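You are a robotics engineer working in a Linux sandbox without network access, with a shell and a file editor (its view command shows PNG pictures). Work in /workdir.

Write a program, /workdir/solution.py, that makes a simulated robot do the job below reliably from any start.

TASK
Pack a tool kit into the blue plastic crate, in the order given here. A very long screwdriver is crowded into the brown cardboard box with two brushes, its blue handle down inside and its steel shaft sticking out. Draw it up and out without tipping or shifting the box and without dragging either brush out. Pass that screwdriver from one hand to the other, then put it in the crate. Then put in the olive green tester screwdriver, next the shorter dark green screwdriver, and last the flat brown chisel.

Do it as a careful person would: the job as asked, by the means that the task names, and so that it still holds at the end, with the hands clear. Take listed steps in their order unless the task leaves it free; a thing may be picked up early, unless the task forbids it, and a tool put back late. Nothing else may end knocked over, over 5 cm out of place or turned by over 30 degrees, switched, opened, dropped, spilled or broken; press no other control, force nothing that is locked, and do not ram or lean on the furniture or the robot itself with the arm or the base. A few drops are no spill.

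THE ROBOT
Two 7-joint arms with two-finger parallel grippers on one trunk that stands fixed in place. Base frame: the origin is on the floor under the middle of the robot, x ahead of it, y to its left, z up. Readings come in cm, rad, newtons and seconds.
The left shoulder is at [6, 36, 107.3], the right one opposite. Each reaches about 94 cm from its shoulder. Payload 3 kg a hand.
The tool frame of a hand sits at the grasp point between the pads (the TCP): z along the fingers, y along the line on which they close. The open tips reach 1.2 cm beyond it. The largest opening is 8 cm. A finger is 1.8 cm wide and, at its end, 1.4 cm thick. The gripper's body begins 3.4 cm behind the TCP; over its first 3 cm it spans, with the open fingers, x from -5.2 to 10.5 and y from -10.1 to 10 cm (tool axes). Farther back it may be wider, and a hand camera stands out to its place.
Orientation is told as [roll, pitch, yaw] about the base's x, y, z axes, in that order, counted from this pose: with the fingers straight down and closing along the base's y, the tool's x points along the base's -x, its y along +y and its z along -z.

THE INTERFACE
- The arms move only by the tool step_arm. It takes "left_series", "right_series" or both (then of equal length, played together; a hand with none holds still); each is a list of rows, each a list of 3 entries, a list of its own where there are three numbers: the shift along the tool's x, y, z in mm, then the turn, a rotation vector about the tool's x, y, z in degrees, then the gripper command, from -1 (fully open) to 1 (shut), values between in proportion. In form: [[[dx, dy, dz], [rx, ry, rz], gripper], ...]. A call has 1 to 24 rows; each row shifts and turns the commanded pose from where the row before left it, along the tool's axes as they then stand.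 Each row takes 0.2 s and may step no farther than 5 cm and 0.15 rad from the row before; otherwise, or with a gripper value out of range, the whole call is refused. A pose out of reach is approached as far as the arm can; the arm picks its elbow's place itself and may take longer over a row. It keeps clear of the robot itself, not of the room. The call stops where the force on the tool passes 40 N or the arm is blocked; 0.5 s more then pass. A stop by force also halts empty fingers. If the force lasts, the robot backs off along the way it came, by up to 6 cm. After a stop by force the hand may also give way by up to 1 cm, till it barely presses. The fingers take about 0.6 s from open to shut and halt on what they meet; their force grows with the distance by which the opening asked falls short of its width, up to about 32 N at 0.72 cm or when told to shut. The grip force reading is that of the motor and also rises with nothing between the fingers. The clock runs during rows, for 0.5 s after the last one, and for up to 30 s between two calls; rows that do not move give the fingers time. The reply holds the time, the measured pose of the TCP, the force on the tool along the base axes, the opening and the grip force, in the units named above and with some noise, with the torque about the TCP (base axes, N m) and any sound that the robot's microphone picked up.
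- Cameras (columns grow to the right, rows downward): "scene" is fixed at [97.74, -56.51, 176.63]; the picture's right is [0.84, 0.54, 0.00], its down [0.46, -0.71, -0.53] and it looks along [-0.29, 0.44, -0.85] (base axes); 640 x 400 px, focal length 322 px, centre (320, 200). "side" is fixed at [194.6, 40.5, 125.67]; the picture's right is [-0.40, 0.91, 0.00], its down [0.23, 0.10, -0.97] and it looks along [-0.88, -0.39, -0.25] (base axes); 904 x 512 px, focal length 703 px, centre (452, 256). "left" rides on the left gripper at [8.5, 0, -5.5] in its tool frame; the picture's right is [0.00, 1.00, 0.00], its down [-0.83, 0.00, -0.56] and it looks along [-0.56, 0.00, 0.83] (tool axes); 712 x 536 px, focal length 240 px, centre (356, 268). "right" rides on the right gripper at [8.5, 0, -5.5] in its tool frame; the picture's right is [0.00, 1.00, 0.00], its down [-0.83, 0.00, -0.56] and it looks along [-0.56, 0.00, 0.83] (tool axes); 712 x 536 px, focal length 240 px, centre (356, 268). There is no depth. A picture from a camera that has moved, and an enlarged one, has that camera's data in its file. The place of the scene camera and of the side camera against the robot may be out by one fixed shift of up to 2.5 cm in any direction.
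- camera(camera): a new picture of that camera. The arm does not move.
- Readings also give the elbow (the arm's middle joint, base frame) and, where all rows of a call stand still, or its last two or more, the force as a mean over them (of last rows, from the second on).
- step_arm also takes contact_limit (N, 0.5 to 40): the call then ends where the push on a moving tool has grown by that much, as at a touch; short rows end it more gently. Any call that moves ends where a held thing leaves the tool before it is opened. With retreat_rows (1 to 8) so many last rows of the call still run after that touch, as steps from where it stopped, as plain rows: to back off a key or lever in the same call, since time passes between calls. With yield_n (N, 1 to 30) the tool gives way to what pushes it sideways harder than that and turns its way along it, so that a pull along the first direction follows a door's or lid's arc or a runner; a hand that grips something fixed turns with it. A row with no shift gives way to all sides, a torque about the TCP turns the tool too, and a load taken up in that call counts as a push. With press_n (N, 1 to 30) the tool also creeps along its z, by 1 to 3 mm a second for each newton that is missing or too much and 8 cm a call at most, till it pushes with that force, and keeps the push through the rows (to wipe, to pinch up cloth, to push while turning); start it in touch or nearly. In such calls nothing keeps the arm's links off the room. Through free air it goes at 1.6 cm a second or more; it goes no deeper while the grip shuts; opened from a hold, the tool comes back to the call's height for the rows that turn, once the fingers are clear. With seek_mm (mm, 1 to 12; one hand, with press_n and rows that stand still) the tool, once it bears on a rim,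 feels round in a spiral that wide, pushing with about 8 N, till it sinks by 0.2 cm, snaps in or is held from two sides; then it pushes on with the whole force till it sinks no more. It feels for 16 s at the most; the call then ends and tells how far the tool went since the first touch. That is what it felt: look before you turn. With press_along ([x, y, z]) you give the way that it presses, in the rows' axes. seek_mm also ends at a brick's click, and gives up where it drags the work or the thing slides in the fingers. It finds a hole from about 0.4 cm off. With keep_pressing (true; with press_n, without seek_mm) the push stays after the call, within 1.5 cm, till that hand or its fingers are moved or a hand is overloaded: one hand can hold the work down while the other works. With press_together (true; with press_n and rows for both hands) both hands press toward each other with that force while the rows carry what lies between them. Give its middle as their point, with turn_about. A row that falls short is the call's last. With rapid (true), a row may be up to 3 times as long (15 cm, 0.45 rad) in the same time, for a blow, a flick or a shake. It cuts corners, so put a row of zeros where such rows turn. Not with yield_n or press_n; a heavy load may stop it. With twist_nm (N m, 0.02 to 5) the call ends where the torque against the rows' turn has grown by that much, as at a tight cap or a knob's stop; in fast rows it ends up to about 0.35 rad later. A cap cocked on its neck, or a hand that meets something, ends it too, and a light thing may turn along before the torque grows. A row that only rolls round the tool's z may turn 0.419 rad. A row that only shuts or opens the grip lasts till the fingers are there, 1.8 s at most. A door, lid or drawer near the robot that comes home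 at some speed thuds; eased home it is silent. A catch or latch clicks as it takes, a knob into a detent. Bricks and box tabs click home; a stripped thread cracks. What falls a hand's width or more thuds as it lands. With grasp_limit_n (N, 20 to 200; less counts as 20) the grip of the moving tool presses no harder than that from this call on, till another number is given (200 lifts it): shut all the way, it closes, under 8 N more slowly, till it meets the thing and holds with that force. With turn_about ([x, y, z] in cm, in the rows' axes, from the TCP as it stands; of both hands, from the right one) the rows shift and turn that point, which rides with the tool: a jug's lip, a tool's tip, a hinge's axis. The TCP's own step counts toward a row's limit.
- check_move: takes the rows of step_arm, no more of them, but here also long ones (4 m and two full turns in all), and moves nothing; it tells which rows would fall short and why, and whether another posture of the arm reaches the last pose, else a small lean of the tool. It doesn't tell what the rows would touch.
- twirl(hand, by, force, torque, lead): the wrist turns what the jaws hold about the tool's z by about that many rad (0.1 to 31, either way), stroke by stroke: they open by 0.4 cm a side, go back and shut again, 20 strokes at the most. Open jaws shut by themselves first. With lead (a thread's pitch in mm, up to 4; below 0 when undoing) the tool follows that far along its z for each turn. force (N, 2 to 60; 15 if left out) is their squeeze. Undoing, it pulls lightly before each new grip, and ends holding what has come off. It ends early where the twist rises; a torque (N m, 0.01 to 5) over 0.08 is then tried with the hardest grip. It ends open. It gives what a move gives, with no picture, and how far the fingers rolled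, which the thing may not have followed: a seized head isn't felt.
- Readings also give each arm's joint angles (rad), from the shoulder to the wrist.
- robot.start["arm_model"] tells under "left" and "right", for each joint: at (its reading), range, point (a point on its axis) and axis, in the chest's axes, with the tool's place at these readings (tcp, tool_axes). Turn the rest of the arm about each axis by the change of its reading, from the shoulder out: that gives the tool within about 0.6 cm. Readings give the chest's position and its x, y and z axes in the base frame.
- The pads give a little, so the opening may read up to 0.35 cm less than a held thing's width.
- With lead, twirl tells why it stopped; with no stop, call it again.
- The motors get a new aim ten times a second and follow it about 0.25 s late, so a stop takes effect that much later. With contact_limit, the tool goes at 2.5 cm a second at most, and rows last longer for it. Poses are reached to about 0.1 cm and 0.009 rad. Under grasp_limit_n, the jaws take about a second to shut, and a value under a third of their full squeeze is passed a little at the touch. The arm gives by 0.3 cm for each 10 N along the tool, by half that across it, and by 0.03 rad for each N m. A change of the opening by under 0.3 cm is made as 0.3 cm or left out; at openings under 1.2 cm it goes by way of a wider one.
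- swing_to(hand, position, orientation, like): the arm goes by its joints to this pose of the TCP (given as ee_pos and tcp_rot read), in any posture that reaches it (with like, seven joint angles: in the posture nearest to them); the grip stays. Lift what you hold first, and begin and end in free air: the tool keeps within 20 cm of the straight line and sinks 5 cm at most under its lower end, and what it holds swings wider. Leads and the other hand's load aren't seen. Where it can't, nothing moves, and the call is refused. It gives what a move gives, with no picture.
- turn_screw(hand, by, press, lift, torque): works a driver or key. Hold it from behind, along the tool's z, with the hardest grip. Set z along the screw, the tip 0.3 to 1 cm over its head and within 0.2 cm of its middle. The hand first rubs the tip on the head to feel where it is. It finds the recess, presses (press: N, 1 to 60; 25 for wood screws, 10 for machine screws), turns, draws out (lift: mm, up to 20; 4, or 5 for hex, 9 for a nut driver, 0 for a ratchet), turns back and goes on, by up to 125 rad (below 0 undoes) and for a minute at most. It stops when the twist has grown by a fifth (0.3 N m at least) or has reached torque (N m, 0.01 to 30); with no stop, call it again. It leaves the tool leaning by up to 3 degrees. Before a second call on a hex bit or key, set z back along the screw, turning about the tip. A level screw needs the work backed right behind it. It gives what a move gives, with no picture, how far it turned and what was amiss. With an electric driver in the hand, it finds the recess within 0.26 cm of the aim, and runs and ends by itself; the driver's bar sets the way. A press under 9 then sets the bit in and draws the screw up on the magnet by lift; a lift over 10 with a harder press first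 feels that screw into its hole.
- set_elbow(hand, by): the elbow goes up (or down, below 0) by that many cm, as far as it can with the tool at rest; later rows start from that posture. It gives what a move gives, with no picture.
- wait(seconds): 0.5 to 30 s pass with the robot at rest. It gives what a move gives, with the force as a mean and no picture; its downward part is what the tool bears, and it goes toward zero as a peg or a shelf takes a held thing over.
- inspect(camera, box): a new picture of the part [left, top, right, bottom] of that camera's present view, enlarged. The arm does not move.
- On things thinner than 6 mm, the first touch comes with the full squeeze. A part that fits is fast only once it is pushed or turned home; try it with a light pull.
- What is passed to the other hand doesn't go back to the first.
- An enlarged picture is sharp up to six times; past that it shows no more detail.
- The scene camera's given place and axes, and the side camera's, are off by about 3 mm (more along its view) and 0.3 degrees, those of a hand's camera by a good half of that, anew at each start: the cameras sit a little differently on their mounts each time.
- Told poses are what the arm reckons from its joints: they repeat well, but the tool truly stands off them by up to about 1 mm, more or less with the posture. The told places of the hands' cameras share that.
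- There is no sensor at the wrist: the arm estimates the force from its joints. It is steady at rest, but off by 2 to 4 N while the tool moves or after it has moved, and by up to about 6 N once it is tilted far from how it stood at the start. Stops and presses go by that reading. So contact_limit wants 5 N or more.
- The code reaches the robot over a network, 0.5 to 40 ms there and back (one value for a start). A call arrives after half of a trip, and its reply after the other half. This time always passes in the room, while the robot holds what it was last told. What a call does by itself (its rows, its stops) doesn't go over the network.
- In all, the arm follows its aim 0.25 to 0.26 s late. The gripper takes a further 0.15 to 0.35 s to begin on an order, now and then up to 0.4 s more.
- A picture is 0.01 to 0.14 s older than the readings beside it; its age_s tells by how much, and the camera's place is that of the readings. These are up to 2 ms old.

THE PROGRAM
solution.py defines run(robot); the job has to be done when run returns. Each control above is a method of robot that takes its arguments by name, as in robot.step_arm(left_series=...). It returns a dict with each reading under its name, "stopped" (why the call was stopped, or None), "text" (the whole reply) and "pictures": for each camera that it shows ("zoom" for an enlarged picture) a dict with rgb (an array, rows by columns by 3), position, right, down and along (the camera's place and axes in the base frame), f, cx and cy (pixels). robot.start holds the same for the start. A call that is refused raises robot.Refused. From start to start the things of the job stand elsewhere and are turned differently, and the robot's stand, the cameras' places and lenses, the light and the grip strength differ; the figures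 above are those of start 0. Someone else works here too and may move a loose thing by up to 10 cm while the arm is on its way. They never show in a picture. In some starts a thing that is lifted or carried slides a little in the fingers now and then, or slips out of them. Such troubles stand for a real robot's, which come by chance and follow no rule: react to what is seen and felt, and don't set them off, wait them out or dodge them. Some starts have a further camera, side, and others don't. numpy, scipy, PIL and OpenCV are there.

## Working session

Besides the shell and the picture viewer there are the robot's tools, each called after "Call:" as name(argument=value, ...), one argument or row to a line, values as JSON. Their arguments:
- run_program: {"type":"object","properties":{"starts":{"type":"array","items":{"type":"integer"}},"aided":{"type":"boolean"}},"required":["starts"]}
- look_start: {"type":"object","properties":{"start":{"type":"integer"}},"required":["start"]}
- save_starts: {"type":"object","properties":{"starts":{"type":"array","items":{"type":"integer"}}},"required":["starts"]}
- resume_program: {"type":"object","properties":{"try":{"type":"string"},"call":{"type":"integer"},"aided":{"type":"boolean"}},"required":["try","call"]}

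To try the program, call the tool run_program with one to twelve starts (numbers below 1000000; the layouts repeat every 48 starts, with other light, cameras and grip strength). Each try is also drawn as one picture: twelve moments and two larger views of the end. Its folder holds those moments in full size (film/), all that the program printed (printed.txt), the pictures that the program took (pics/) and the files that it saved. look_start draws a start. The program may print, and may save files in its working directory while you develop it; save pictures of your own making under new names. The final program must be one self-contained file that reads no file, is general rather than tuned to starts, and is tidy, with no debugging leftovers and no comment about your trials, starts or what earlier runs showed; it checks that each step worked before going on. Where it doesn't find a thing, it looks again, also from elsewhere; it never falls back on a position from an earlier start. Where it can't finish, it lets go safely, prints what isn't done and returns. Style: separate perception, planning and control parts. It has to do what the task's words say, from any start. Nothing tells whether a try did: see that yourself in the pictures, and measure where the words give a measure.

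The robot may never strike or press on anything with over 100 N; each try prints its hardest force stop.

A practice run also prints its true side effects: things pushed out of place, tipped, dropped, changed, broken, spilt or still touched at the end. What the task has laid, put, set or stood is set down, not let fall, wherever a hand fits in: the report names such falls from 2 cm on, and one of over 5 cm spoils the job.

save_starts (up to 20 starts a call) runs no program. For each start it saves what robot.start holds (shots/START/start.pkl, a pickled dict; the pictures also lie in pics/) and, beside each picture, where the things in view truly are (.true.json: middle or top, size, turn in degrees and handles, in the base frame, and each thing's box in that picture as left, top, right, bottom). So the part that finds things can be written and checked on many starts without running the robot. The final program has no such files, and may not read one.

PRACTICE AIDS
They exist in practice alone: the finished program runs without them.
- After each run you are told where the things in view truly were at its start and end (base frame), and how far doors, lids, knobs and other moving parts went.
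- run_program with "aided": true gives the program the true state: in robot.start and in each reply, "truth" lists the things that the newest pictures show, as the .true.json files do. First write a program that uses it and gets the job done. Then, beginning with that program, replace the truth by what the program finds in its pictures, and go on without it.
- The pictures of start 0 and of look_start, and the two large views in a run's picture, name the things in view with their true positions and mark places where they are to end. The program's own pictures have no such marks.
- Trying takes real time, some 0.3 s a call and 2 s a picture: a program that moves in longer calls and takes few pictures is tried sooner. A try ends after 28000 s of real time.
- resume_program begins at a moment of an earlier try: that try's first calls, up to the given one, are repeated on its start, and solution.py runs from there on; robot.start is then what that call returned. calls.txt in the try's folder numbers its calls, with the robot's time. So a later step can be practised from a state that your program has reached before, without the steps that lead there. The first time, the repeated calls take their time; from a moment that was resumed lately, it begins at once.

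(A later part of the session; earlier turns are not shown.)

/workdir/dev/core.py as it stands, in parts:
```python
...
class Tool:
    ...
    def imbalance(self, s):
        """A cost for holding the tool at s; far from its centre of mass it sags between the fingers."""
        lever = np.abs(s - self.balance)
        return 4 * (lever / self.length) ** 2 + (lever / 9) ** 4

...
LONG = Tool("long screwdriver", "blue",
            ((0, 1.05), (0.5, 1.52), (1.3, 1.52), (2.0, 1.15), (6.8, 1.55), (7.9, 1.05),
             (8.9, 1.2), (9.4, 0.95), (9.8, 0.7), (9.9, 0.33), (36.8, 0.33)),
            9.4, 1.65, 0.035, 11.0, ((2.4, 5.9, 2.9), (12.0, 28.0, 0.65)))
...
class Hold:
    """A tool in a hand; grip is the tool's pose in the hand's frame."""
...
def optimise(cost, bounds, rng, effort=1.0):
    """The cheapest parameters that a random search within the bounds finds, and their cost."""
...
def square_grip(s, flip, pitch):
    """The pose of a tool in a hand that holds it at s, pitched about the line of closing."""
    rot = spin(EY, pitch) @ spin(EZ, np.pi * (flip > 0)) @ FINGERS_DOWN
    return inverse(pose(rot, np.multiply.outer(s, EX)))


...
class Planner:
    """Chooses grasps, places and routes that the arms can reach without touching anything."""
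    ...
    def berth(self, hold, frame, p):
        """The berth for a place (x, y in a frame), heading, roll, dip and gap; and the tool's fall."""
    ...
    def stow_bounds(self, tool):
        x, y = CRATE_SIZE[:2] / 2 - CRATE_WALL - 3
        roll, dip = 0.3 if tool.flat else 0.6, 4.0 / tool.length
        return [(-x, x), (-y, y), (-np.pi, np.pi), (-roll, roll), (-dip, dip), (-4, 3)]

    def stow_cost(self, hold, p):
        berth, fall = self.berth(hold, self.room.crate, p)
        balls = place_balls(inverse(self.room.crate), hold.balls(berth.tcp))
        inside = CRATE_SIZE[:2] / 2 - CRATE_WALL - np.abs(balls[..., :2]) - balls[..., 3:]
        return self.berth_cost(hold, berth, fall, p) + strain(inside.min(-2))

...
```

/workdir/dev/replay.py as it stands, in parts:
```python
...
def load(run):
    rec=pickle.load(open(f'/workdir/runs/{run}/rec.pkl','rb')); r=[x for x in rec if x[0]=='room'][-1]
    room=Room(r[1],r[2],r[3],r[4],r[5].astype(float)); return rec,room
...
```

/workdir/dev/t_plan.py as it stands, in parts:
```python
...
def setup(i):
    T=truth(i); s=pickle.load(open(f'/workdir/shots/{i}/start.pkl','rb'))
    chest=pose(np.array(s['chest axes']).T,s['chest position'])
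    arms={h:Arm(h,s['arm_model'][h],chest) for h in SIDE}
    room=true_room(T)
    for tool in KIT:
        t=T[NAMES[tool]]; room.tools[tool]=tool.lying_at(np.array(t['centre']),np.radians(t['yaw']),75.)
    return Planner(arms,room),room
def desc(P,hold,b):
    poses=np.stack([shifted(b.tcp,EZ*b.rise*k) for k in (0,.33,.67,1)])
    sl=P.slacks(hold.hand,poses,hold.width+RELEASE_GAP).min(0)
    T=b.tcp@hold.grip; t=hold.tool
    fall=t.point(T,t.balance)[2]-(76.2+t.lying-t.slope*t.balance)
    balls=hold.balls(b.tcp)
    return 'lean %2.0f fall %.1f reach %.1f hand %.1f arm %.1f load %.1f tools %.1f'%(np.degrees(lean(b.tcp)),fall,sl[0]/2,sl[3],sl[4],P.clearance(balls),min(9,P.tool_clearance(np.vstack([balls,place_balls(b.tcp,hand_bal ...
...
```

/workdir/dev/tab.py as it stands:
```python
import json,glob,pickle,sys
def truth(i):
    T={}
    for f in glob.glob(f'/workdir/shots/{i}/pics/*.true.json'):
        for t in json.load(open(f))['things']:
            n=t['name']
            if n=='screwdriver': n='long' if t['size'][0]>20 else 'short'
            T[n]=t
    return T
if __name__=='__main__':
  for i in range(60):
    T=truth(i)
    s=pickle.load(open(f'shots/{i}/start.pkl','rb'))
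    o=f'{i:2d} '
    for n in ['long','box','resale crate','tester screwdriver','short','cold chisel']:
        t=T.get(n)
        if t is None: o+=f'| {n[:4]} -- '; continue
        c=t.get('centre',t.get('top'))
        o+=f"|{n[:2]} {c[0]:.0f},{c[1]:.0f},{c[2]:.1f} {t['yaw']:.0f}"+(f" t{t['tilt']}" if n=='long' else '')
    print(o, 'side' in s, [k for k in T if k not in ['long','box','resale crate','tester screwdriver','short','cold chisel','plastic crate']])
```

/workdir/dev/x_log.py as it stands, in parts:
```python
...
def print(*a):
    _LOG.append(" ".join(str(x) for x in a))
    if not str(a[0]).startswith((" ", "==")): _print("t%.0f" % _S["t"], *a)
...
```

```bash
cd /workdir; cat runs/017_start79/*.txt | grep -i -E "side effect|let fall" | head; cat > dev/t_31.py <<'E'
import sys,time; from replay import *
from t_plan import setup,desc
rec,room=load(sys.argv[1])
P0,room0=setup(int(sys.argv[2]))
P=Planner(P0.arms,room)
tool=LONG
for pitch,dip,roll in ((0.6,0.11,0.6),(0.9,0.11,0.6),(0.9,0.35,0.6),(0.9,0.35,1.0)):
  for stretch in ((2.4,5.9),(12,20),(20,28)):
    for flip in (-1,1):
        def cost(p): return P.stow_cost(Hold('left',tool,square_grip(*p[:3])),p[3:])+0.5*p[2]**2+0*tool.imbalance(p[0])
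        b=P.stow_bounds(tool); b[3]=(-roll,roll); b[4]=(-dip,dip)
        p,c=min((optimise(cost,[stretch,(flip,flip),(-pitch,pitch)]+b,P.rng,4) for _ in range(2)),key=lambda o:o[1])
        h=Hold('left',tool,square_grip(*p[:3])); be=P.berth(h,room.crate,p[3:])[0]
        if c<103: print(pitch,dip,roll,p,'%.1f'%c,desc(P,h,be))
E
dev/py dev/t_31.py 034_start31 31
```

```text
0.9 0.35 0.6 [18.18 -1.   -0.07 -3.96 -0.01 -2.4   0.27 -0.28 -0.72] 12.3 lean 24 fall 2.3 reach 0.3 hand 0.6 arm 0.5 load 0.6 tools 9.0
0.9 0.35 0.6 [18.8   1.   -0.03 -2.21 -0.03 -0.71 -0.34 -0.27 -0.14] 12.0 lean 25 fall 2.3 reach 0.4 hand 0.3 arm 0.3 load 0.7 tools 9.0
0.9 0.35 0.6 [24.37 -1.   -0.   -5.43 -0.56 -2.6   0.38 -0.22 -0.39] 10.6 lean 24 fall 1.8 reach 0.2 hand 0.3 arm 0.4 load 0.5 tools 9.0
0.9 0.35 0.6 [28.    1.   -0.21 -9.46 -2.1  -2.66  0.4  -0.3  -0.18] 12.2 lean 35 fall 2.5 reach 0.5 hand 0.3 arm 0.9 load 1.0 tools 9.0
0.9 0.35 1.0 [17.69 -1.   -0.03 -1.79  0.33 -2.41  0.31 -0.27 -4.  ] 11.6 lean 23 fall 2.2 reach 0.4 hand 0.3 arm 0.3 load 0.8 tools 9.0
0.9 0.35 1.0 [17.28  1.   -0.03 -2.78  0.55 -0.76 -0.29 -0.27 -0.46] 11.7 lean 23 fall 2.3 reach 0.4 hand 0.3 arm 0.5 load 0.5 tools 9.0
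0.9 0.35 1.0 [26.77 -1.   -0.19 -8.65 -1.83 -2.62  0.38 -0.3  -0.46] 12.2 lean 34 fall 2.5 reach 0.6 hand 0.3 arm 0.9 load 1.0 tools 9.0
0.9 0.35 1.0 [22.42  1.    0.77 -4.15  2.93  2.36 -0.17 -0.33 -2.94] 14.9 lean 28 fall 2.9 reach 0.6 hand 0.4 arm 0.9 load 0.3 tools 9.0
```

```bash
cd /workdir; cut -c1-200 runs/034_start34/log.txt | awk '/== fetch long/{p=1} /== stow/{if(p) exit} p' | head -60; grep -v "^    #" runs/034_start34/log.txt | cut -c1-260 | awk '/== fetch chisel/{p=1} p' | head -30;  grep "sight chisel" runs/034_start34/log.txt | head -1 | cut -c1-260
```

```text
== fetch long screwdriver
  plan take the long screwdriver [21.7   1.    0.03 -0.   71.76 -8.44 26.    3.14 -0.7   0.8   0.57] cost 7.2 2.7s
  plan take the long screwdriver [ 13.22  -0.65  -0.29   0.31  60.9  -25.67  -0.63   0.08   0.04   0.  ] cost 7.3 1.7s
  plan take the long screwdriver [ 13.47  -0.99   0.08   0.    67.4  -30.    -0.37  -0.03   0.01   0.  ] cost 0.4 1.8s
  route left 1 0.1s
    #18 t60 l 15r [50.03, 51.95, 121.02] [ 0.  -0.2 -0.5] w 8.01 F [1.2, 0.0, 0.7]  
  route right 1 0.1s
    #19 t65 r 17r [64.8, -24.98, 87.43] [-0.    0.08 -1.36] w 3.27 F [1.4, -0.4, 0.3]  
    #20 camera {'camera': 'right'}
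  again long screwdriver [ 65.67 -29.03  76.1 ] -79 s0.78 e0.78 v0.92 expected [ 65.78 -28.95  76.1 ] true ([65.7, -29.2, 76.0], -78.0, 157) 0.1s
    #21 t66 r 2r [64.85, -24.84, 85.42] [ 0.    0.09 -1.37] w 3.27 F [0.2, -0.5, 0.7]  
    #22 t70 r 17r c [64.73, -24.17, 77.38] [ 0.    0.09 -1.37] w 3.27 F [0.2, -0.8, 1.0]  
    #23 t73 r 24r c [64.77, -24.17, 76.32] [-0.    0.08 -1.37] w 3.27 F [0.6, -0.6, 0.6] stopped in row 16 (right hand): the force on the tool changed by as much as was asked; the commanded pose now  
    #24 t74 r 2r [64.69, -24.21, 76.4] [-0.    0.08 -1.37] w 3.27 F [0.8, -0.5, -0.3]  
    #25 camera {'camera': 'right'}
  last long screwdriver [ 65.57 -28.92  76.06] -79 s0.76 e0.82 v0.52 expected [ 65.67 -29.03  76.06] true ([65.7, -29.2, 76.0], -78.0, 157)
    #26 t76 r 1r [64.69, -24.22, 76.4] [-0.    0.08 -1.37] w 0.63 F [0.2, -0.7, -0.2]  
    #27 t76 r 1r [64.69, -24.22, 76.4] [-0.    0.08 -1.37] w 0.63 F [0.5, -0.6, -0.3]  
    #28 t78 r 7r c [64.72, -24.29, 79.91] [-0.    0.08 -1.37] w 0.63 F [0.1, -0.5, -3.1]  
== lay_nearer
  plan lay the long screwdriver on the bench [ 66.36 -28.1   -0.47   0.03   0.     0.  ] cost 0.5 1.0s
  route right 2 0.4s
    #29 t81 r 4r [63.96, -23.19, 85.82] [ 0.    0.08 -1.26] w 0.63 F [0.9, -0.7, -1.6]  
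    #30 t84 r 13r [66.36, -28.08, 84.75] [ 0.02  0.09 -0.46] w 0.63 F [-0.7, 0.0, -0.6]  
    #31 t88 r 15r c [66.4, -28.03, 77.43] [ 0.02  0.08 -0.47] w 0.63 F [-0.9, -0.2, -0.5]  
    #32 t91 r 24r c [66.47, -28.08, 76.45] [ 0.03  0.09 -0.47] w 0.63 F [0.8, -0.8, 0.6] stopped in row 14 (right hand): the force on the tool changed by as much as was asked; the commanded pose now  
    #33 t92 r 2r [66.35, -28.11, 76.52] [ 0.03  0.08 -0.47] w 0.63 F [-0.1, -0.7, -0.6]  
    #34 t93 r 1r [66.36, -28.11, 76.56] [ 0.03  0.08 -0.47] w 2.22 F [-0.3, -1.1, 1.0]  
    #35 t97 r 17r c [66.32, -28.15, 84.78] [ 0.03  0.08 -0.47] w 2.22 F [0.2, -0.6, -0.8]  
== fetch long screwdriver
  plan take the long screwdriver [ 18.57   0.84   0.41  -0.37  48.42 -10.63  19.85  -1.63  -0.9    0.9    0.02] cost 15.3 2.5s
  route right 2 0.1s
    #36 t106 r 18r [70.09, -30.97, 85.69] [ 0.25 -0.04  0.92] w 4.02 F [-0.1, -0.3, 0.3]  
    #37 t110 r 18r [73.91, -33.68, 86.68] [-0.   -0.42  2.31] w 4.02 F [0.2, -0.2, -0.2]  
    #38 set_elbow {'hand': 'right', 'by': 30} None
    #39 camera {'camera': 'right'}
  again long screwdriver [ 70.77 -30.29  76.06] -27 s0.63 e0.63 v0.91 expected [ 70.75 -30.33  76.06] true ([71.0, -30.4, 76.0], -27.0, 157) 0.1s
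    #40 t113 r 2r [73.34, -33.14, 84.83] [ 0.   -0.41  2.3 ] w 4.02 F [1.3, -0.6, 1.5]  
    #41 t117 r 17r c [70.9, -30.41, 77.33] [-0.   -0.41  2.3 ] w 4.02 F [0.5, -1.2, 0.6]  
    #42 t120 r 24r c [70.87, -30.35, 76.49] [ 0.   -0.42  2.3 ] w 4.02 F [0.5, -1.2, 1.0] stopped in row 13 (right hand): the force on the tool changed by as much as was asked; the commanded pose now 
    #43 t121 r 2r [70.89, -30.35, 76.59] [-0.   -0.41  2.3 ] w 4.02 F [0.1, -0.8, -0.8]  
    #44 camera {'camera': 'right'}
  last long screwdriver [ 70.86 -30.1   76.04] -28 s0.00 e0.59 v0.56 expected [ 70.77 -30.29  76.04] true ([71.0, -30.4, 76.0], -27.0, 157)
    #45 t122 r 1r [70.88, -30.33, 76.59] [-0.   -0.42  2.3 ] w 0.66 F [-0.5, -0.6, -0.8]  
    #46 t123 r 1r [70.89, -30.33, 76.59] [-0.   -0.42  2.3 ] w 0.66 F [-0.5, -0.5, -0.6]  
    #47 t125 r 7r c [70.92, -30.37, 80.08] [ 0.   -0.41  2.3 ] w 0.66 F [0.4, -0.8, -3.4]  
== hand_over
  plan pass the long screwdriver [ 65.81 -16.29  26.    -0.37   0.9   -0.9    0.86] cost 4.7 1.1s
  route right 2 0.1s
    #48 t129 r 11r [69.03, -25.72, 95.05] [-0.52 -0.45  2.77] w 0.66 F [0.3, -1.4, -3.6]  
    #49 set_elbow {'hand': 'right', 'by': 30} None
    #50 t132 r 10r [72.62, -19.41, 101.43] [-0.94 -0.24  3.08] w 0.66 F [1.9, -0.7, -2.9]  
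  route left 2 0.1s
    #51 t138 l 22r [60.93, 21.32, 114.41] [ 0.14 -0.45 -2.04] w 4.2 F [-0.9, -1.1, 0.0]  
    #52 t142 l 22r [71.88, -9.34, 107.89] [ 0.9  -0.    2.78] w 4.2 F [-0.4, 0.8, -0.4]  
    #53 inspect {'camera': 'left', 'box': [17, 0, 694, 509]}
  held long screwdriver expected [ 72.65 -18.97 101.04] seen [ 72.71 -19.08 101.11] -26 s0.59 e0.62 v0.77 turn 6.7 true ([72.9, -19.1, 101.0], -26.0, 106) 0.1s
  route left 1 0.0s
    #54 t144 l 3r [71.67, -10.71, 106.43] [0.9  0.08 2.68] w 4.2 F [-1.3, 0.3, 0.4]  
    #55 t148 l 19r c [68.86, -17.3, 100.77] [0.9  0.07 2.69] w 4.2 F [-0.3, 0.6, 0.2]  
== fetch chisel
Setback: there is no clear way to take the chisel or to push it.
== recover
== fetch chisel
  plan look [ 65.51 -22.84 104.77  -0.89  -0.39] cost 6.5 0.2s
  plan look [ 85.46 -49.88 111.09   2.2    0.5 ] cost 2.6 0.2s
  route right 1 0.1s
  sight chisel [107.96 -38.02  75.59] 8 s0.00 e0.48 v0.95 | [105.62 -36.4   75.59] 12 s0.00 e0.33 v1.00 | [ 90.99 -49.97  75.59] 120 s0.00 e0.38 v0.80 true ([50.4, -21.4, 75.5], 49.0, 1) 1.4s
  plan look [ 65.17 -18.73 100.56  -0.93  -0.43] cost 7.3 0.2s
  plan look [ 79.43 -43.15 104.98   2.01   0.6 ] cost 3.6 0.2s
  route right 1 0.1s
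  sight chisel [ 82.62 -47.84  75.59] 136 s0.18 e0.41 v0.82 | [ 85.81 -51.56  75.59] 130 s0.09 e0.48 v0.77 | [ 80.26 -49.42  75.59] 151 s0.03 e0.58 v0.54 true ([50.4, -21.4, 75.5], 49.0, 1) 1.6s
  plan look [ 70.5   -4.16 118.62  -1.24  -0.29] cost 6.7 0.2s
  plan look [ 79.87 -33.28 121.52   2.01   0.6 ] cost 3.7 0.2s
  route right 1 0.0s
  sight chisel [ 85.63 -51.52  75.59] 130 s0.07 e0.48 v0.73 | [ 80.05 -49.41  75.59] 150 s0.00 e0.55 v0.48 | [104.63 -67.91  75.59] 25 s0.00 e0.54 v1.00 true ([50.4, -21.4, 75.5], 49.0, 1) 1.7s
  plan look [ 49.53 -34.37  91.66  -0.74  -0.28] cost 4.6 0.2s
  plan look [ 56.02 -43.82 108.76   0.64   0.43] cost 1.7 0.1s
  route right 1 0.0s
  sight chisel [ 68.64 -57.59  75.59] 134 s0.24 e0.29 v1.00 | [ 47.05 -25.92  75.59] 49 s0.17 e0.32 v1.00 | [ 42.34 -30.57  75.59] 90 s0.00 e0.45 v1.00 true ([50.4, -21.4, 75.5], 49.0, 1) 1.5s
  plan look [ 73.9   -2.42 106.08  -1.02  -0.16] cost 6.1 0.2s
  plan look [ 83.46 -18.69  99.47   2.08   0.58] cost 4.4 0.2s
  route right 1 0.0s
  sight chisel [ 56.55 -31.2   75.59] 90 s0.23 e0.35 v1.00 | [ 59.29 -49.94  75.59] 2 s0.16 e0.27 v1.00 | [ 83.55 -43.89  75.59] 91 s0.14 e0.31 v1.00 true ([50.4, -21.4, 75.5], 49.0, 1) 1.7s
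  plan look [ 53.2    9.98 116.39  -1.35  -0.14] cost 4.4 0.3s
  plan look [ 55.93 -13.66 107.32   1.73   0.6 ] cost 1.8 0.2s
  route right 1 0.1s
  sight chisel [ 50.47 -21.38  75.59] 49 s0.48 e0.51 v1.00 | [68.22 -4.94 75.59] 115 s0.16 e0.23 v1.00 | [ 41.32 -10.01  75.59] 71 s0.00 e0.33 v1.00 true ([50.4, -21.4, 75.5], 49.0, 1) 1.2s
  plan take the chisel [ 7.2   0.58  0.18 -0.   -2.2   2.05 -1.53  0.12 -0.27 -1.31] cost 1.8 0.6s
  route right 1 0.0s
  sight chisel [ 85.76 -51.18  75.64] 132 s0.58 e0.69 v0.61 | [ 82.19 -47.36  75.64] 135 s0.51 e0.62 v0.80 | [ 50.69 -21.48  75.64] 49 s0.49 e0.54 v1.00 true ([50.4, -21.4, 75.5], 49.0, 1) 6.4s
```

View /workdir/runs/034_start34/film.png

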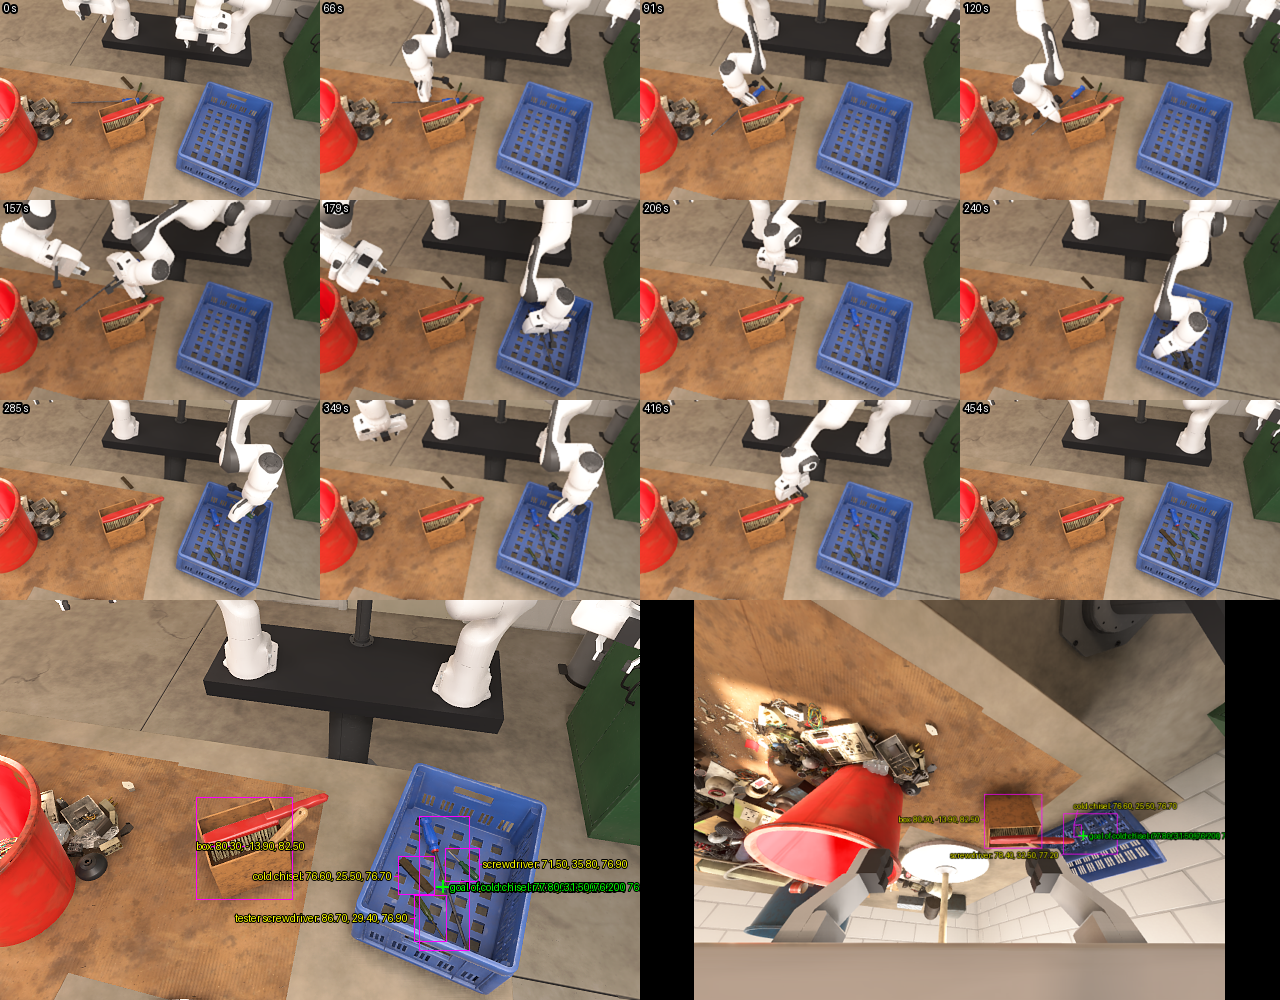

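```bash
cd /workdir; sed -n 1,330p src/b_perception.py
```

```text
# =============================================================================
# Perception
# =============================================================================

def ramp(x, low, high):
    return np.clip((x - low) / (high - low), 0, 1)


def sample(image, pixels):
    """Bilinear values of an image at pixels (..., 2)."""
    grid = pixels.reshape(pixels.shape[0], -1, 2).astype(np.float32)
    values = cv2.remap(image, grid, None, cv2.INTER_LINEAR, borderMode=cv2.BORDER_CONSTANT)
    return values.reshape(pixels.shape[:-1] + image.shape[2:])


def chroma(log_rgb):
    """Green against magenta, and blue against red, of logarithmic RGB values (..., 3)."""
    r, g, b = np.moveaxis(log_rgb, -1, 0)
    return 2 * g - r - b, b - r


def colour_match(log_rgb, name):
    """How well white-balanced logarithmic RGB values fit a colour, from 0 to 1."""
    green, blue = chroma(log_rgb)
    if name == "blue":
        return ramp(blue, 0.22, 0.45) * ramp(green, 0.05, -0.08)
    if name == "deep blue":
        return ramp(blue, 0.78, 1.04)
    if name == "green":
        return ramp(green, 0.08, 0.24) * ramp(blue, 0.05, 0.17)
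    if name == "olive":
        return ramp(green, 0.08, 0.2) * ramp(blue, 0.19, 0.07)
    return ramp(green, -0.06, 0.0) * ramp(green, 0.2, 0.12) * ramp(blue, 0.02, -0.08)


def colour_cast(view):
    """A camera's tint, taken from the grey surfaces that fill most of a wide view."""
    tints = np.c_[chroma(view.log[::4, ::4][view.clear[::4, ::4] > 0])]
    grey = np.array([0.05, -0.2])
    for radius in (0.35, 0.25, 0.15, 0.12, 0.12):
        distances = np.linalg.norm(tints - grey, axis=1)
        grey = np.median(tints[distances <= max(radius, np.percentile(distances, 5))], axis=0)
    return np.array([-grey[1], grey[0], grey[1]], np.float32) / 2


class View:
    """A picture with its camera, and a mask of the pixels that the robot does not hide."""

    def __init__(self, picture, cast=0.0):
        self.rgb = np.asarray(picture["rgb"])
        self.eye = np.asarray(picture["position"], float)
        self.focal = float(picture["f"])
        lens = [[self.focal, 0, picture["cx"] - 0.5], [0, self.focal, picture["cy"] - 0.5], [0, 0, 1]]
        self.matrix = np.array(lens) @ np.array([picture[k] for k in ("right", "down", "along")])
        self.size = self.rgb.shape[1::-1]
        self.log = np.log(cv2.GaussianBlur(self.rgb.astype(np.float32), (0, 0), 0.7) + 12) - cast
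        self.clear = np.ones(self.rgb.shape[:2], np.float32)

    def project(self, points):
        p = (points - self.eye) @ self.matrix.T
        return p[..., :2] / np.maximum(p[..., 2:], 0.05)

    def depth(self, points):
        return (points - self.eye) @ self.matrix[2]

    def homography(self, z):
        """Maps (x, y) on the level z to pixels."""
        return self.matrix @ np.array([[1, 0, -self.eye[0]], [0, 1, -self.eye[1]], [0, 0, z - self.eye[2]]])

    def blank_solid(self, mask, points):
        """Clears from a mask what the convex solid with these corners covers."""
        a, b = (points[k] for k in np.triu_indices(len(points), 1))
        da, db = self.depth(a) - 0.5, self.depth(b) - 0.5
        cut = da * db < 0
        crossings = a[cut] + (b - a)[cut] * (da[cut] / (da - db)[cut])[:, None]
        ahead = np.vstack([points[self.depth(points) >= 0.5], crossings])
        if len(ahead) > 2:
            pixels = np.clip(self.project(ahead), -2e4, 2e4).astype(np.int32)
            cv2.fillConvexPoly(mask, cv2.convexHull(pixels), 0)

    def blank_balls(self, mask, balls):
        balls = balls[self.depth(balls[:, :3]) > balls[:, 3]]
        rays = balls[:, :3] - self.eye
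        depths = self.depth(balls[:, :3])
        radii = self.focal * balls[:, 3] * np.linalg.norm(rays, axis=1) / depths ** 2
        for (u, v), radius in zip(self.project(balls[:, :3]), radii):
            if abs(u) < 4000 and abs(v) < 4000 and radius < 1500:
                cv2.circle(mask, (int(u), int(v)), int(radius) + 1, 0, -1)

    def blank_hand(self, tcp, opening):
        """Masks the hand that carries this camera."""
        self.blank_solid(self.clear, carry(tcp, corners((-2.2, -10.2, -6), (2.2, 10.2, -3.4))))
        for side in (-1, 1):
            y = opening / 2
            pad = corners((-1.05, y - 0.15, -0.7), (1.05, y + 1.55, 1.3))
            root = corners((-1.2, y + 0.9, -3.6), (1.2, y + 2.8, -2.2))
            for solid in (pad, np.vstack([pad[::2], root])):
                self.blank_solid(self.clear, carry(tcp, solid * (1, side, 1)))

    def open_to_bench(self, room):
        """The mask of pixels in which neither robot, walls, box nor clutter hide the bench."""
        mask = self.clear.copy()
        high = CRATE_SIZE * (0.5, 0.5, 1)
        for axis, side in itertools.product((0, 1), (-1, 1)):
            low = -high * (1, 1, 0)
            low[axis] = high[axis] - CRATE_WALL
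            self.blank_solid(mask, carry(room.crate, corners(low, high) * (side, side, 1)))
        if room.box is not None:
            high = BOX_SIZE * (0.5, 0.5, 1)
            self.blank_solid(mask, carry(room.box, corners(-high * (1, 1, 0), high)))
        points = room.clutter[::1 + len(room.clutter) // 6000]
        self.blank_balls(mask, np.c_[points, np.full(len(points), 0.5)])
        return mask


class Chart:
    """A grid of square cells on a level; rows run along y, columns along x."""

    def __init__(self, low, high, cell):
        self.low, self.cell = np.asarray(low, float), cell
        self.size = tuple(np.ceil((np.asarray(high) - low) / cell).astype(int))

    def warp(self, view, image, z):
        to_level = [[self.cell, 0, self.low[0]], [0, self.cell, self.low[1]], [0, 0, 1]]
        out = cv2.warpPerspective(image, view.homography(z) @ to_level, self.size,
                                  flags=cv2.INTER_LINEAR | cv2.WARP_INVERSE_MAP)
        out[view.depth(self.points(z)) < 1] = 0
        return out

    def points(self, z):
        rows, columns = np.indices(self.size[::-1])
        return np.dstack([self.place(np.dstack([columns, rows])), np.full(rows.shape, z)])

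    def place(self, cells):
        return self.low + np.asarray(cells) * self.cell

    def count(self, points):
        cells = np.round((points[:, :2] - self.low) / self.cell).astype(int)
        cells = cells[((cells >= 0) & (cells < self.size)).all(1)]
        counts = np.zeros(self.size[::-1], np.float32)
        np.add.at(counts, (cells[:, 1], cells[:, 0]), 1)
        return counts

    def mean_over(self, image, offsets):
        """For each cell, the mean of an image at the given (x, y) offsets from it."""
        reach = int(np.abs(offsets).max() / self.cell) + 2
        kernel = Chart((-reach * self.cell,) * 2, ((reach + 0.5) * self.cell,) * 2, self.cell).count(offsets)
        return cv2.filter2D(image, -1, kernel / kernel.sum(), borderType=cv2.BORDER_CONSTANT)


def rectangle_sides(length, width, yaw, step=0.2):
    """Points along the two long and the two short sides of a rectangle."""
    rot = spin(EZ, yaw)[:2, :2]
    along, across = (np.arange(step / 2, d, step) - d / 2 for d in (length, width))
    sides = [np.c_[along, np.full_like(along, k * width / 2)] for k in (-1, 1)]
    sides += [np.c_[np.full_like(across, k * length / 2), across] for k in (-1, 1)]
    return [side @ rot.T for side in sides]


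# ---- depth ------------------------------------------------------------------

def stereo_cloud(centre, around, planes=96):
    """Points and their colours, from a view and four views shifted crosswise round it."""
    def detail(view):
        return view.log - cv2.GaussianBlur(view.log, (0, 0), 4)

    def window(image):
        return cv2.blur(cv2.transform(image, np.ones((1, 3), np.float32)), (7, 7))

    nearness = np.linspace(1 / (centre.eye[2] + 30), 1 / 15, planes)
    own = detail(centre)
    own_power = window(own * own) + 3e-4
    layers = [np.dstack([detail(view), view.clear]) for view in around]
    agreement = np.empty((planes,) + centre.clear.shape, np.float16)
    for k, z in enumerate(centre.eye[2] - 1 / nearness):
        scores = []
        for view, layer in zip(around, layers):
            moved = cv2.warpPerspective(layer, view.homography(z) @ inverse(centre.homography(z)),
                                        centre.size, flags=cv2.INTER_LINEAR | cv2.WARP_INVERSE_MAP)
            seen = cv2.cvtColor(moved, cv2.COLOR_RGBA2RGB)
            score = 2 * window(own * seen) / (own_power + window(seen * seen))
            scores.append(np.where(moved[..., 3] > 0.99, score, -1))
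        agreement[k] = (np.maximum(scores[0], scores[2]) + np.maximum(scores[1], scores[3])) / 2
    peak = np.clip(agreement.argmax(0), 1, planes - 2)
    below, best, above = (np.take_along_axis(agreement, peak[None] + d, 0)[0].astype(float) for d in (-1, 0, 1))
    plane = peak + np.clip(0.5 * (below - above) / np.minimum(below - 2 * best + above, -1e-6), -0.5, 0.5)
    rival = np.full(best.shape, -1.0)
    for k in range(planes):
        rival = np.maximum(rival, np.where(np.abs(peak - k) > 3, agreement[k], -1))
    sure = (best > 0.65) & (best - rival > 0.12) & (peak < planes - 2) & (centre.clear > 0)
    patches = np.where(sure, plane * 16, -16).astype(np.int16)
    cv2.filterSpeckles(patches, -16, 60, 12)
    v, u = np.nonzero(patches > 0)
    rays = np.c_[u, v, np.ones(len(u))] @ inverse(centre.matrix).T
    drop = 1 / np.interp(plane[v, u], np.arange(planes), nearness)
    downward = rays[:, 2] < -0.25 * np.linalg.norm(rays, axis=1)
    points = centre.eye + rays * (drop / np.maximum(-rays[:, 2], 1e-3))[:, None]
    return points[downward], centre.log[v, u][downward]


def find_bench(points):
    """The bench's level and its outline, counter-clockwise."""
    counts, edges = np.histogram(points[:, 2], np.arange(40, 105, 0.5))
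    level = edges[ndimage.uniform_filter1d(counts, 3).argmax()]
    for _ in range(3):
        level = np.median(points[np.abs(points[:, 2] - level) < 1.2, 2])
    chart = Chart((20, -80), (125, 80), 1.0)
    filled = chart.count(points[np.abs(points[:, 2] - level) < 1.0]) > 3
    labels, _ = ndimage.label(ndimage.binary_dilation(filled, iterations=2))
    filled &= np.bincount(labels[filled], minlength=labels.max() + 1)[labels] > 60
    if filled.sum() < 200:
        raise Setback("the bench was not found")
    cells = np.argwhere(filled)[:, ::-1].astype(np.int32)
    return level, chart.place(cv2.convexHull(cells, clockwise=False)[:, 0])


def find_rim(points, length, width):
    """Middle, yaw and covered share of the rectangle that runs best through the points."""
    chart = Chart((30, -70), (135, 75), 0.25)
    filled = np.minimum(cv2.GaussianBlur(np.minimum(chart.count(points), 2), (0, 0), 1.3), 0.8) / 0.8
    best = (-1.0, None, None)
    for yaw in np.radians(np.arange(0, 180, 1.5)):
        score = chart.mean_over(filled, np.vstack(rectangle_sides(length, width, yaw)))
        score -= 0.5 * chart.mean_over(filled, np.vstack(rectangle_sides(length + 3, width + 3, yaw)))
        _, top, _, cell = cv2.minMaxLoc(score)
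        if top > best[0]:
            best = (top, chart.place(cell), yaw)
    return best


def find_clutter(points, level, crate, box):
    """Points that fill all else that stands on the bench or reaches over it."""
    points = points[(points[:, 2] > level + 2.8) & (points[:, 2] < level + 45)]
    points = points[block_distance(points, crate, CRATE_SIZE) > 2.0]
    if box is not None:
        points = points[block_distance(points, box, BOX_SIZE) > 1.3]
    cells, counts = np.unique(np.round(points / Room.CELL).astype(int), axis=0, return_counts=True)
    cells = cells[counts > 1]
    if not len(cells):
        return np.empty((0, 3))
    index = tuple(((cells - cells.min(0)) // 2).T)
    grid = np.zeros(np.max(index, axis=1) + 1, bool)
    grid[index] = True
    group = ndimage.label(grid, np.ones((3, 3, 3)))[0][index]
    points = cells[np.bincount(group)[group] > 12] * Room.CELL
    overhanging = points[:, 2] > level + BOX_SIZE[2] - 3
    bottom = np.where(overhanging, points[:, 2] - 1.8, level)
    columns = [points[points[:, 2] - d >= bottom] - d * EZ for d in np.arange(0, BOX_SIZE[2], Room.CELL)]
    return np.unique(np.round(np.vstack(columns), 2), axis=0)


def build_room(points, colours, views):
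    """The room's model from a stereo cloud and the views that it came from."""
    level, outline = find_bench(points)
    height = points[:, 2] - level
    blue = colour_match(colours, "blue") > 0.5
    rim = blue & (np.abs(height - CRATE_SIZE[2] + 1) < 2.5)
    share, middle, yaw = find_rim(points[rim], *CRATE_SIZE[:2] - CRATE_WALL)
    if share < 0.25:
        raise Setback("the crate was not found")
    crate = pose(spin(EZ, yaw), (*middle, level))
    crate, share = fit_crate(views, crate)
    if not share > 0.3:
        raise Setback("the crate's outline does not fit")
    loose = ~(blue & within(points, crate, CRATE_SIZE, 4.0))
    handle = points[loose & blue & (height < 5)]
    if len(handle):
        loose &= (height > 5) | (spatial.cKDTree(handle).query(points, distance_upper_bound=2.0)[0] > 2.0)
    rim = loose & ~blue & (np.abs(height - BOX_SIZE[2] + 0.4) < 1.2)
    share, middle, yaw = find_rim(points[rim], *BOX_SIZE[:2] - 0.6)
    box = pose(spin(EZ, yaw), (*middle, level)) if share > 0.3 else None
    return Room(level, outline, crate, box, find_clutter(points[loose], level, crate, box))


# ---- outline fitting --------------------------------------------------------

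LEAST_EDGES, SURE_EDGES = 0.28, 0.62
LEAST_SCORE, SURE_SCORE = 0.33, 0.45
BARE_SHAFT = 11.0
STEPS = 41
MIDDLE = STEPS // 2


@dataclass
class Outline:
    """Points on a thing's outline as seen from one eye."""
    points: np.ndarray
    normals: np.ndarray
    parts: np.ndarray     # which side or end each point belongs to
    tinted: np.ndarray    # whether the thing's own colour lies just inside the point


def contrast(difference):
    return np.linalg.norm(difference, axis=-1) + 1.5 * np.std(difference, axis=-1)


def edge_profiles(view, mask, line, colour, reach):
    """How much each outline point looks like an edge at each shift along its normal,
    and whether the point is in view."""
    rays = line.points - view.eye
    half = np.maximum(0.9 * np.linalg.norm(rays, axis=1)[:, None] / view.focal, max(reach / 18, 0.05))
    tangents = unit(np.cross(line.normals, rays))[:, None]
    shifts = np.linspace(-reach, reach, STEPS)

    def look(image, across):
        places = line.points[:, None] + line.normals[:, None] * (shifts + across)[..., None]
        return sum(sample(image, view.project(places + tangents * d)) for d in (-0.15, 0, 0.15)) / 3

    step = contrast(look(view.log, -half) - look(view.log, half))
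    edge = step / (step + 0.18)
    if line.tinted.any():
        inner, outer = (colour_match(look(view.log, side * 1.6 * half), colour) for side in (-1, 1))
        edge = np.where(line.tinted[:, None], (edge + np.maximum(inner - outer, 0)) / 2, edge)
    clear = look(mask, 0 * half) > 0.99
    return edge * clear, clear[:, MIDDLE] & (view.depth(line.points) > 1)


def fit_outline(views, masks, outline, colour, T, pivot, freedoms, reaches):
    """Moves the pose T within its freedoms till its outline lies on the pictures' edges.

    A freedom is a shift and a turn about the pivot, sized to the range that is searched."""
    freedoms = np.asarray(freedoms, float)
    trials = np.random.default_rng(0).normal(0, 0.45, (1500, len(freedoms)))
    for reach in reaches:
        scale = reach / reaches[0]
        tables, slopes = [], []
        for view, mask in zip(views, masks):
            line = outline(T, view.eye)
```

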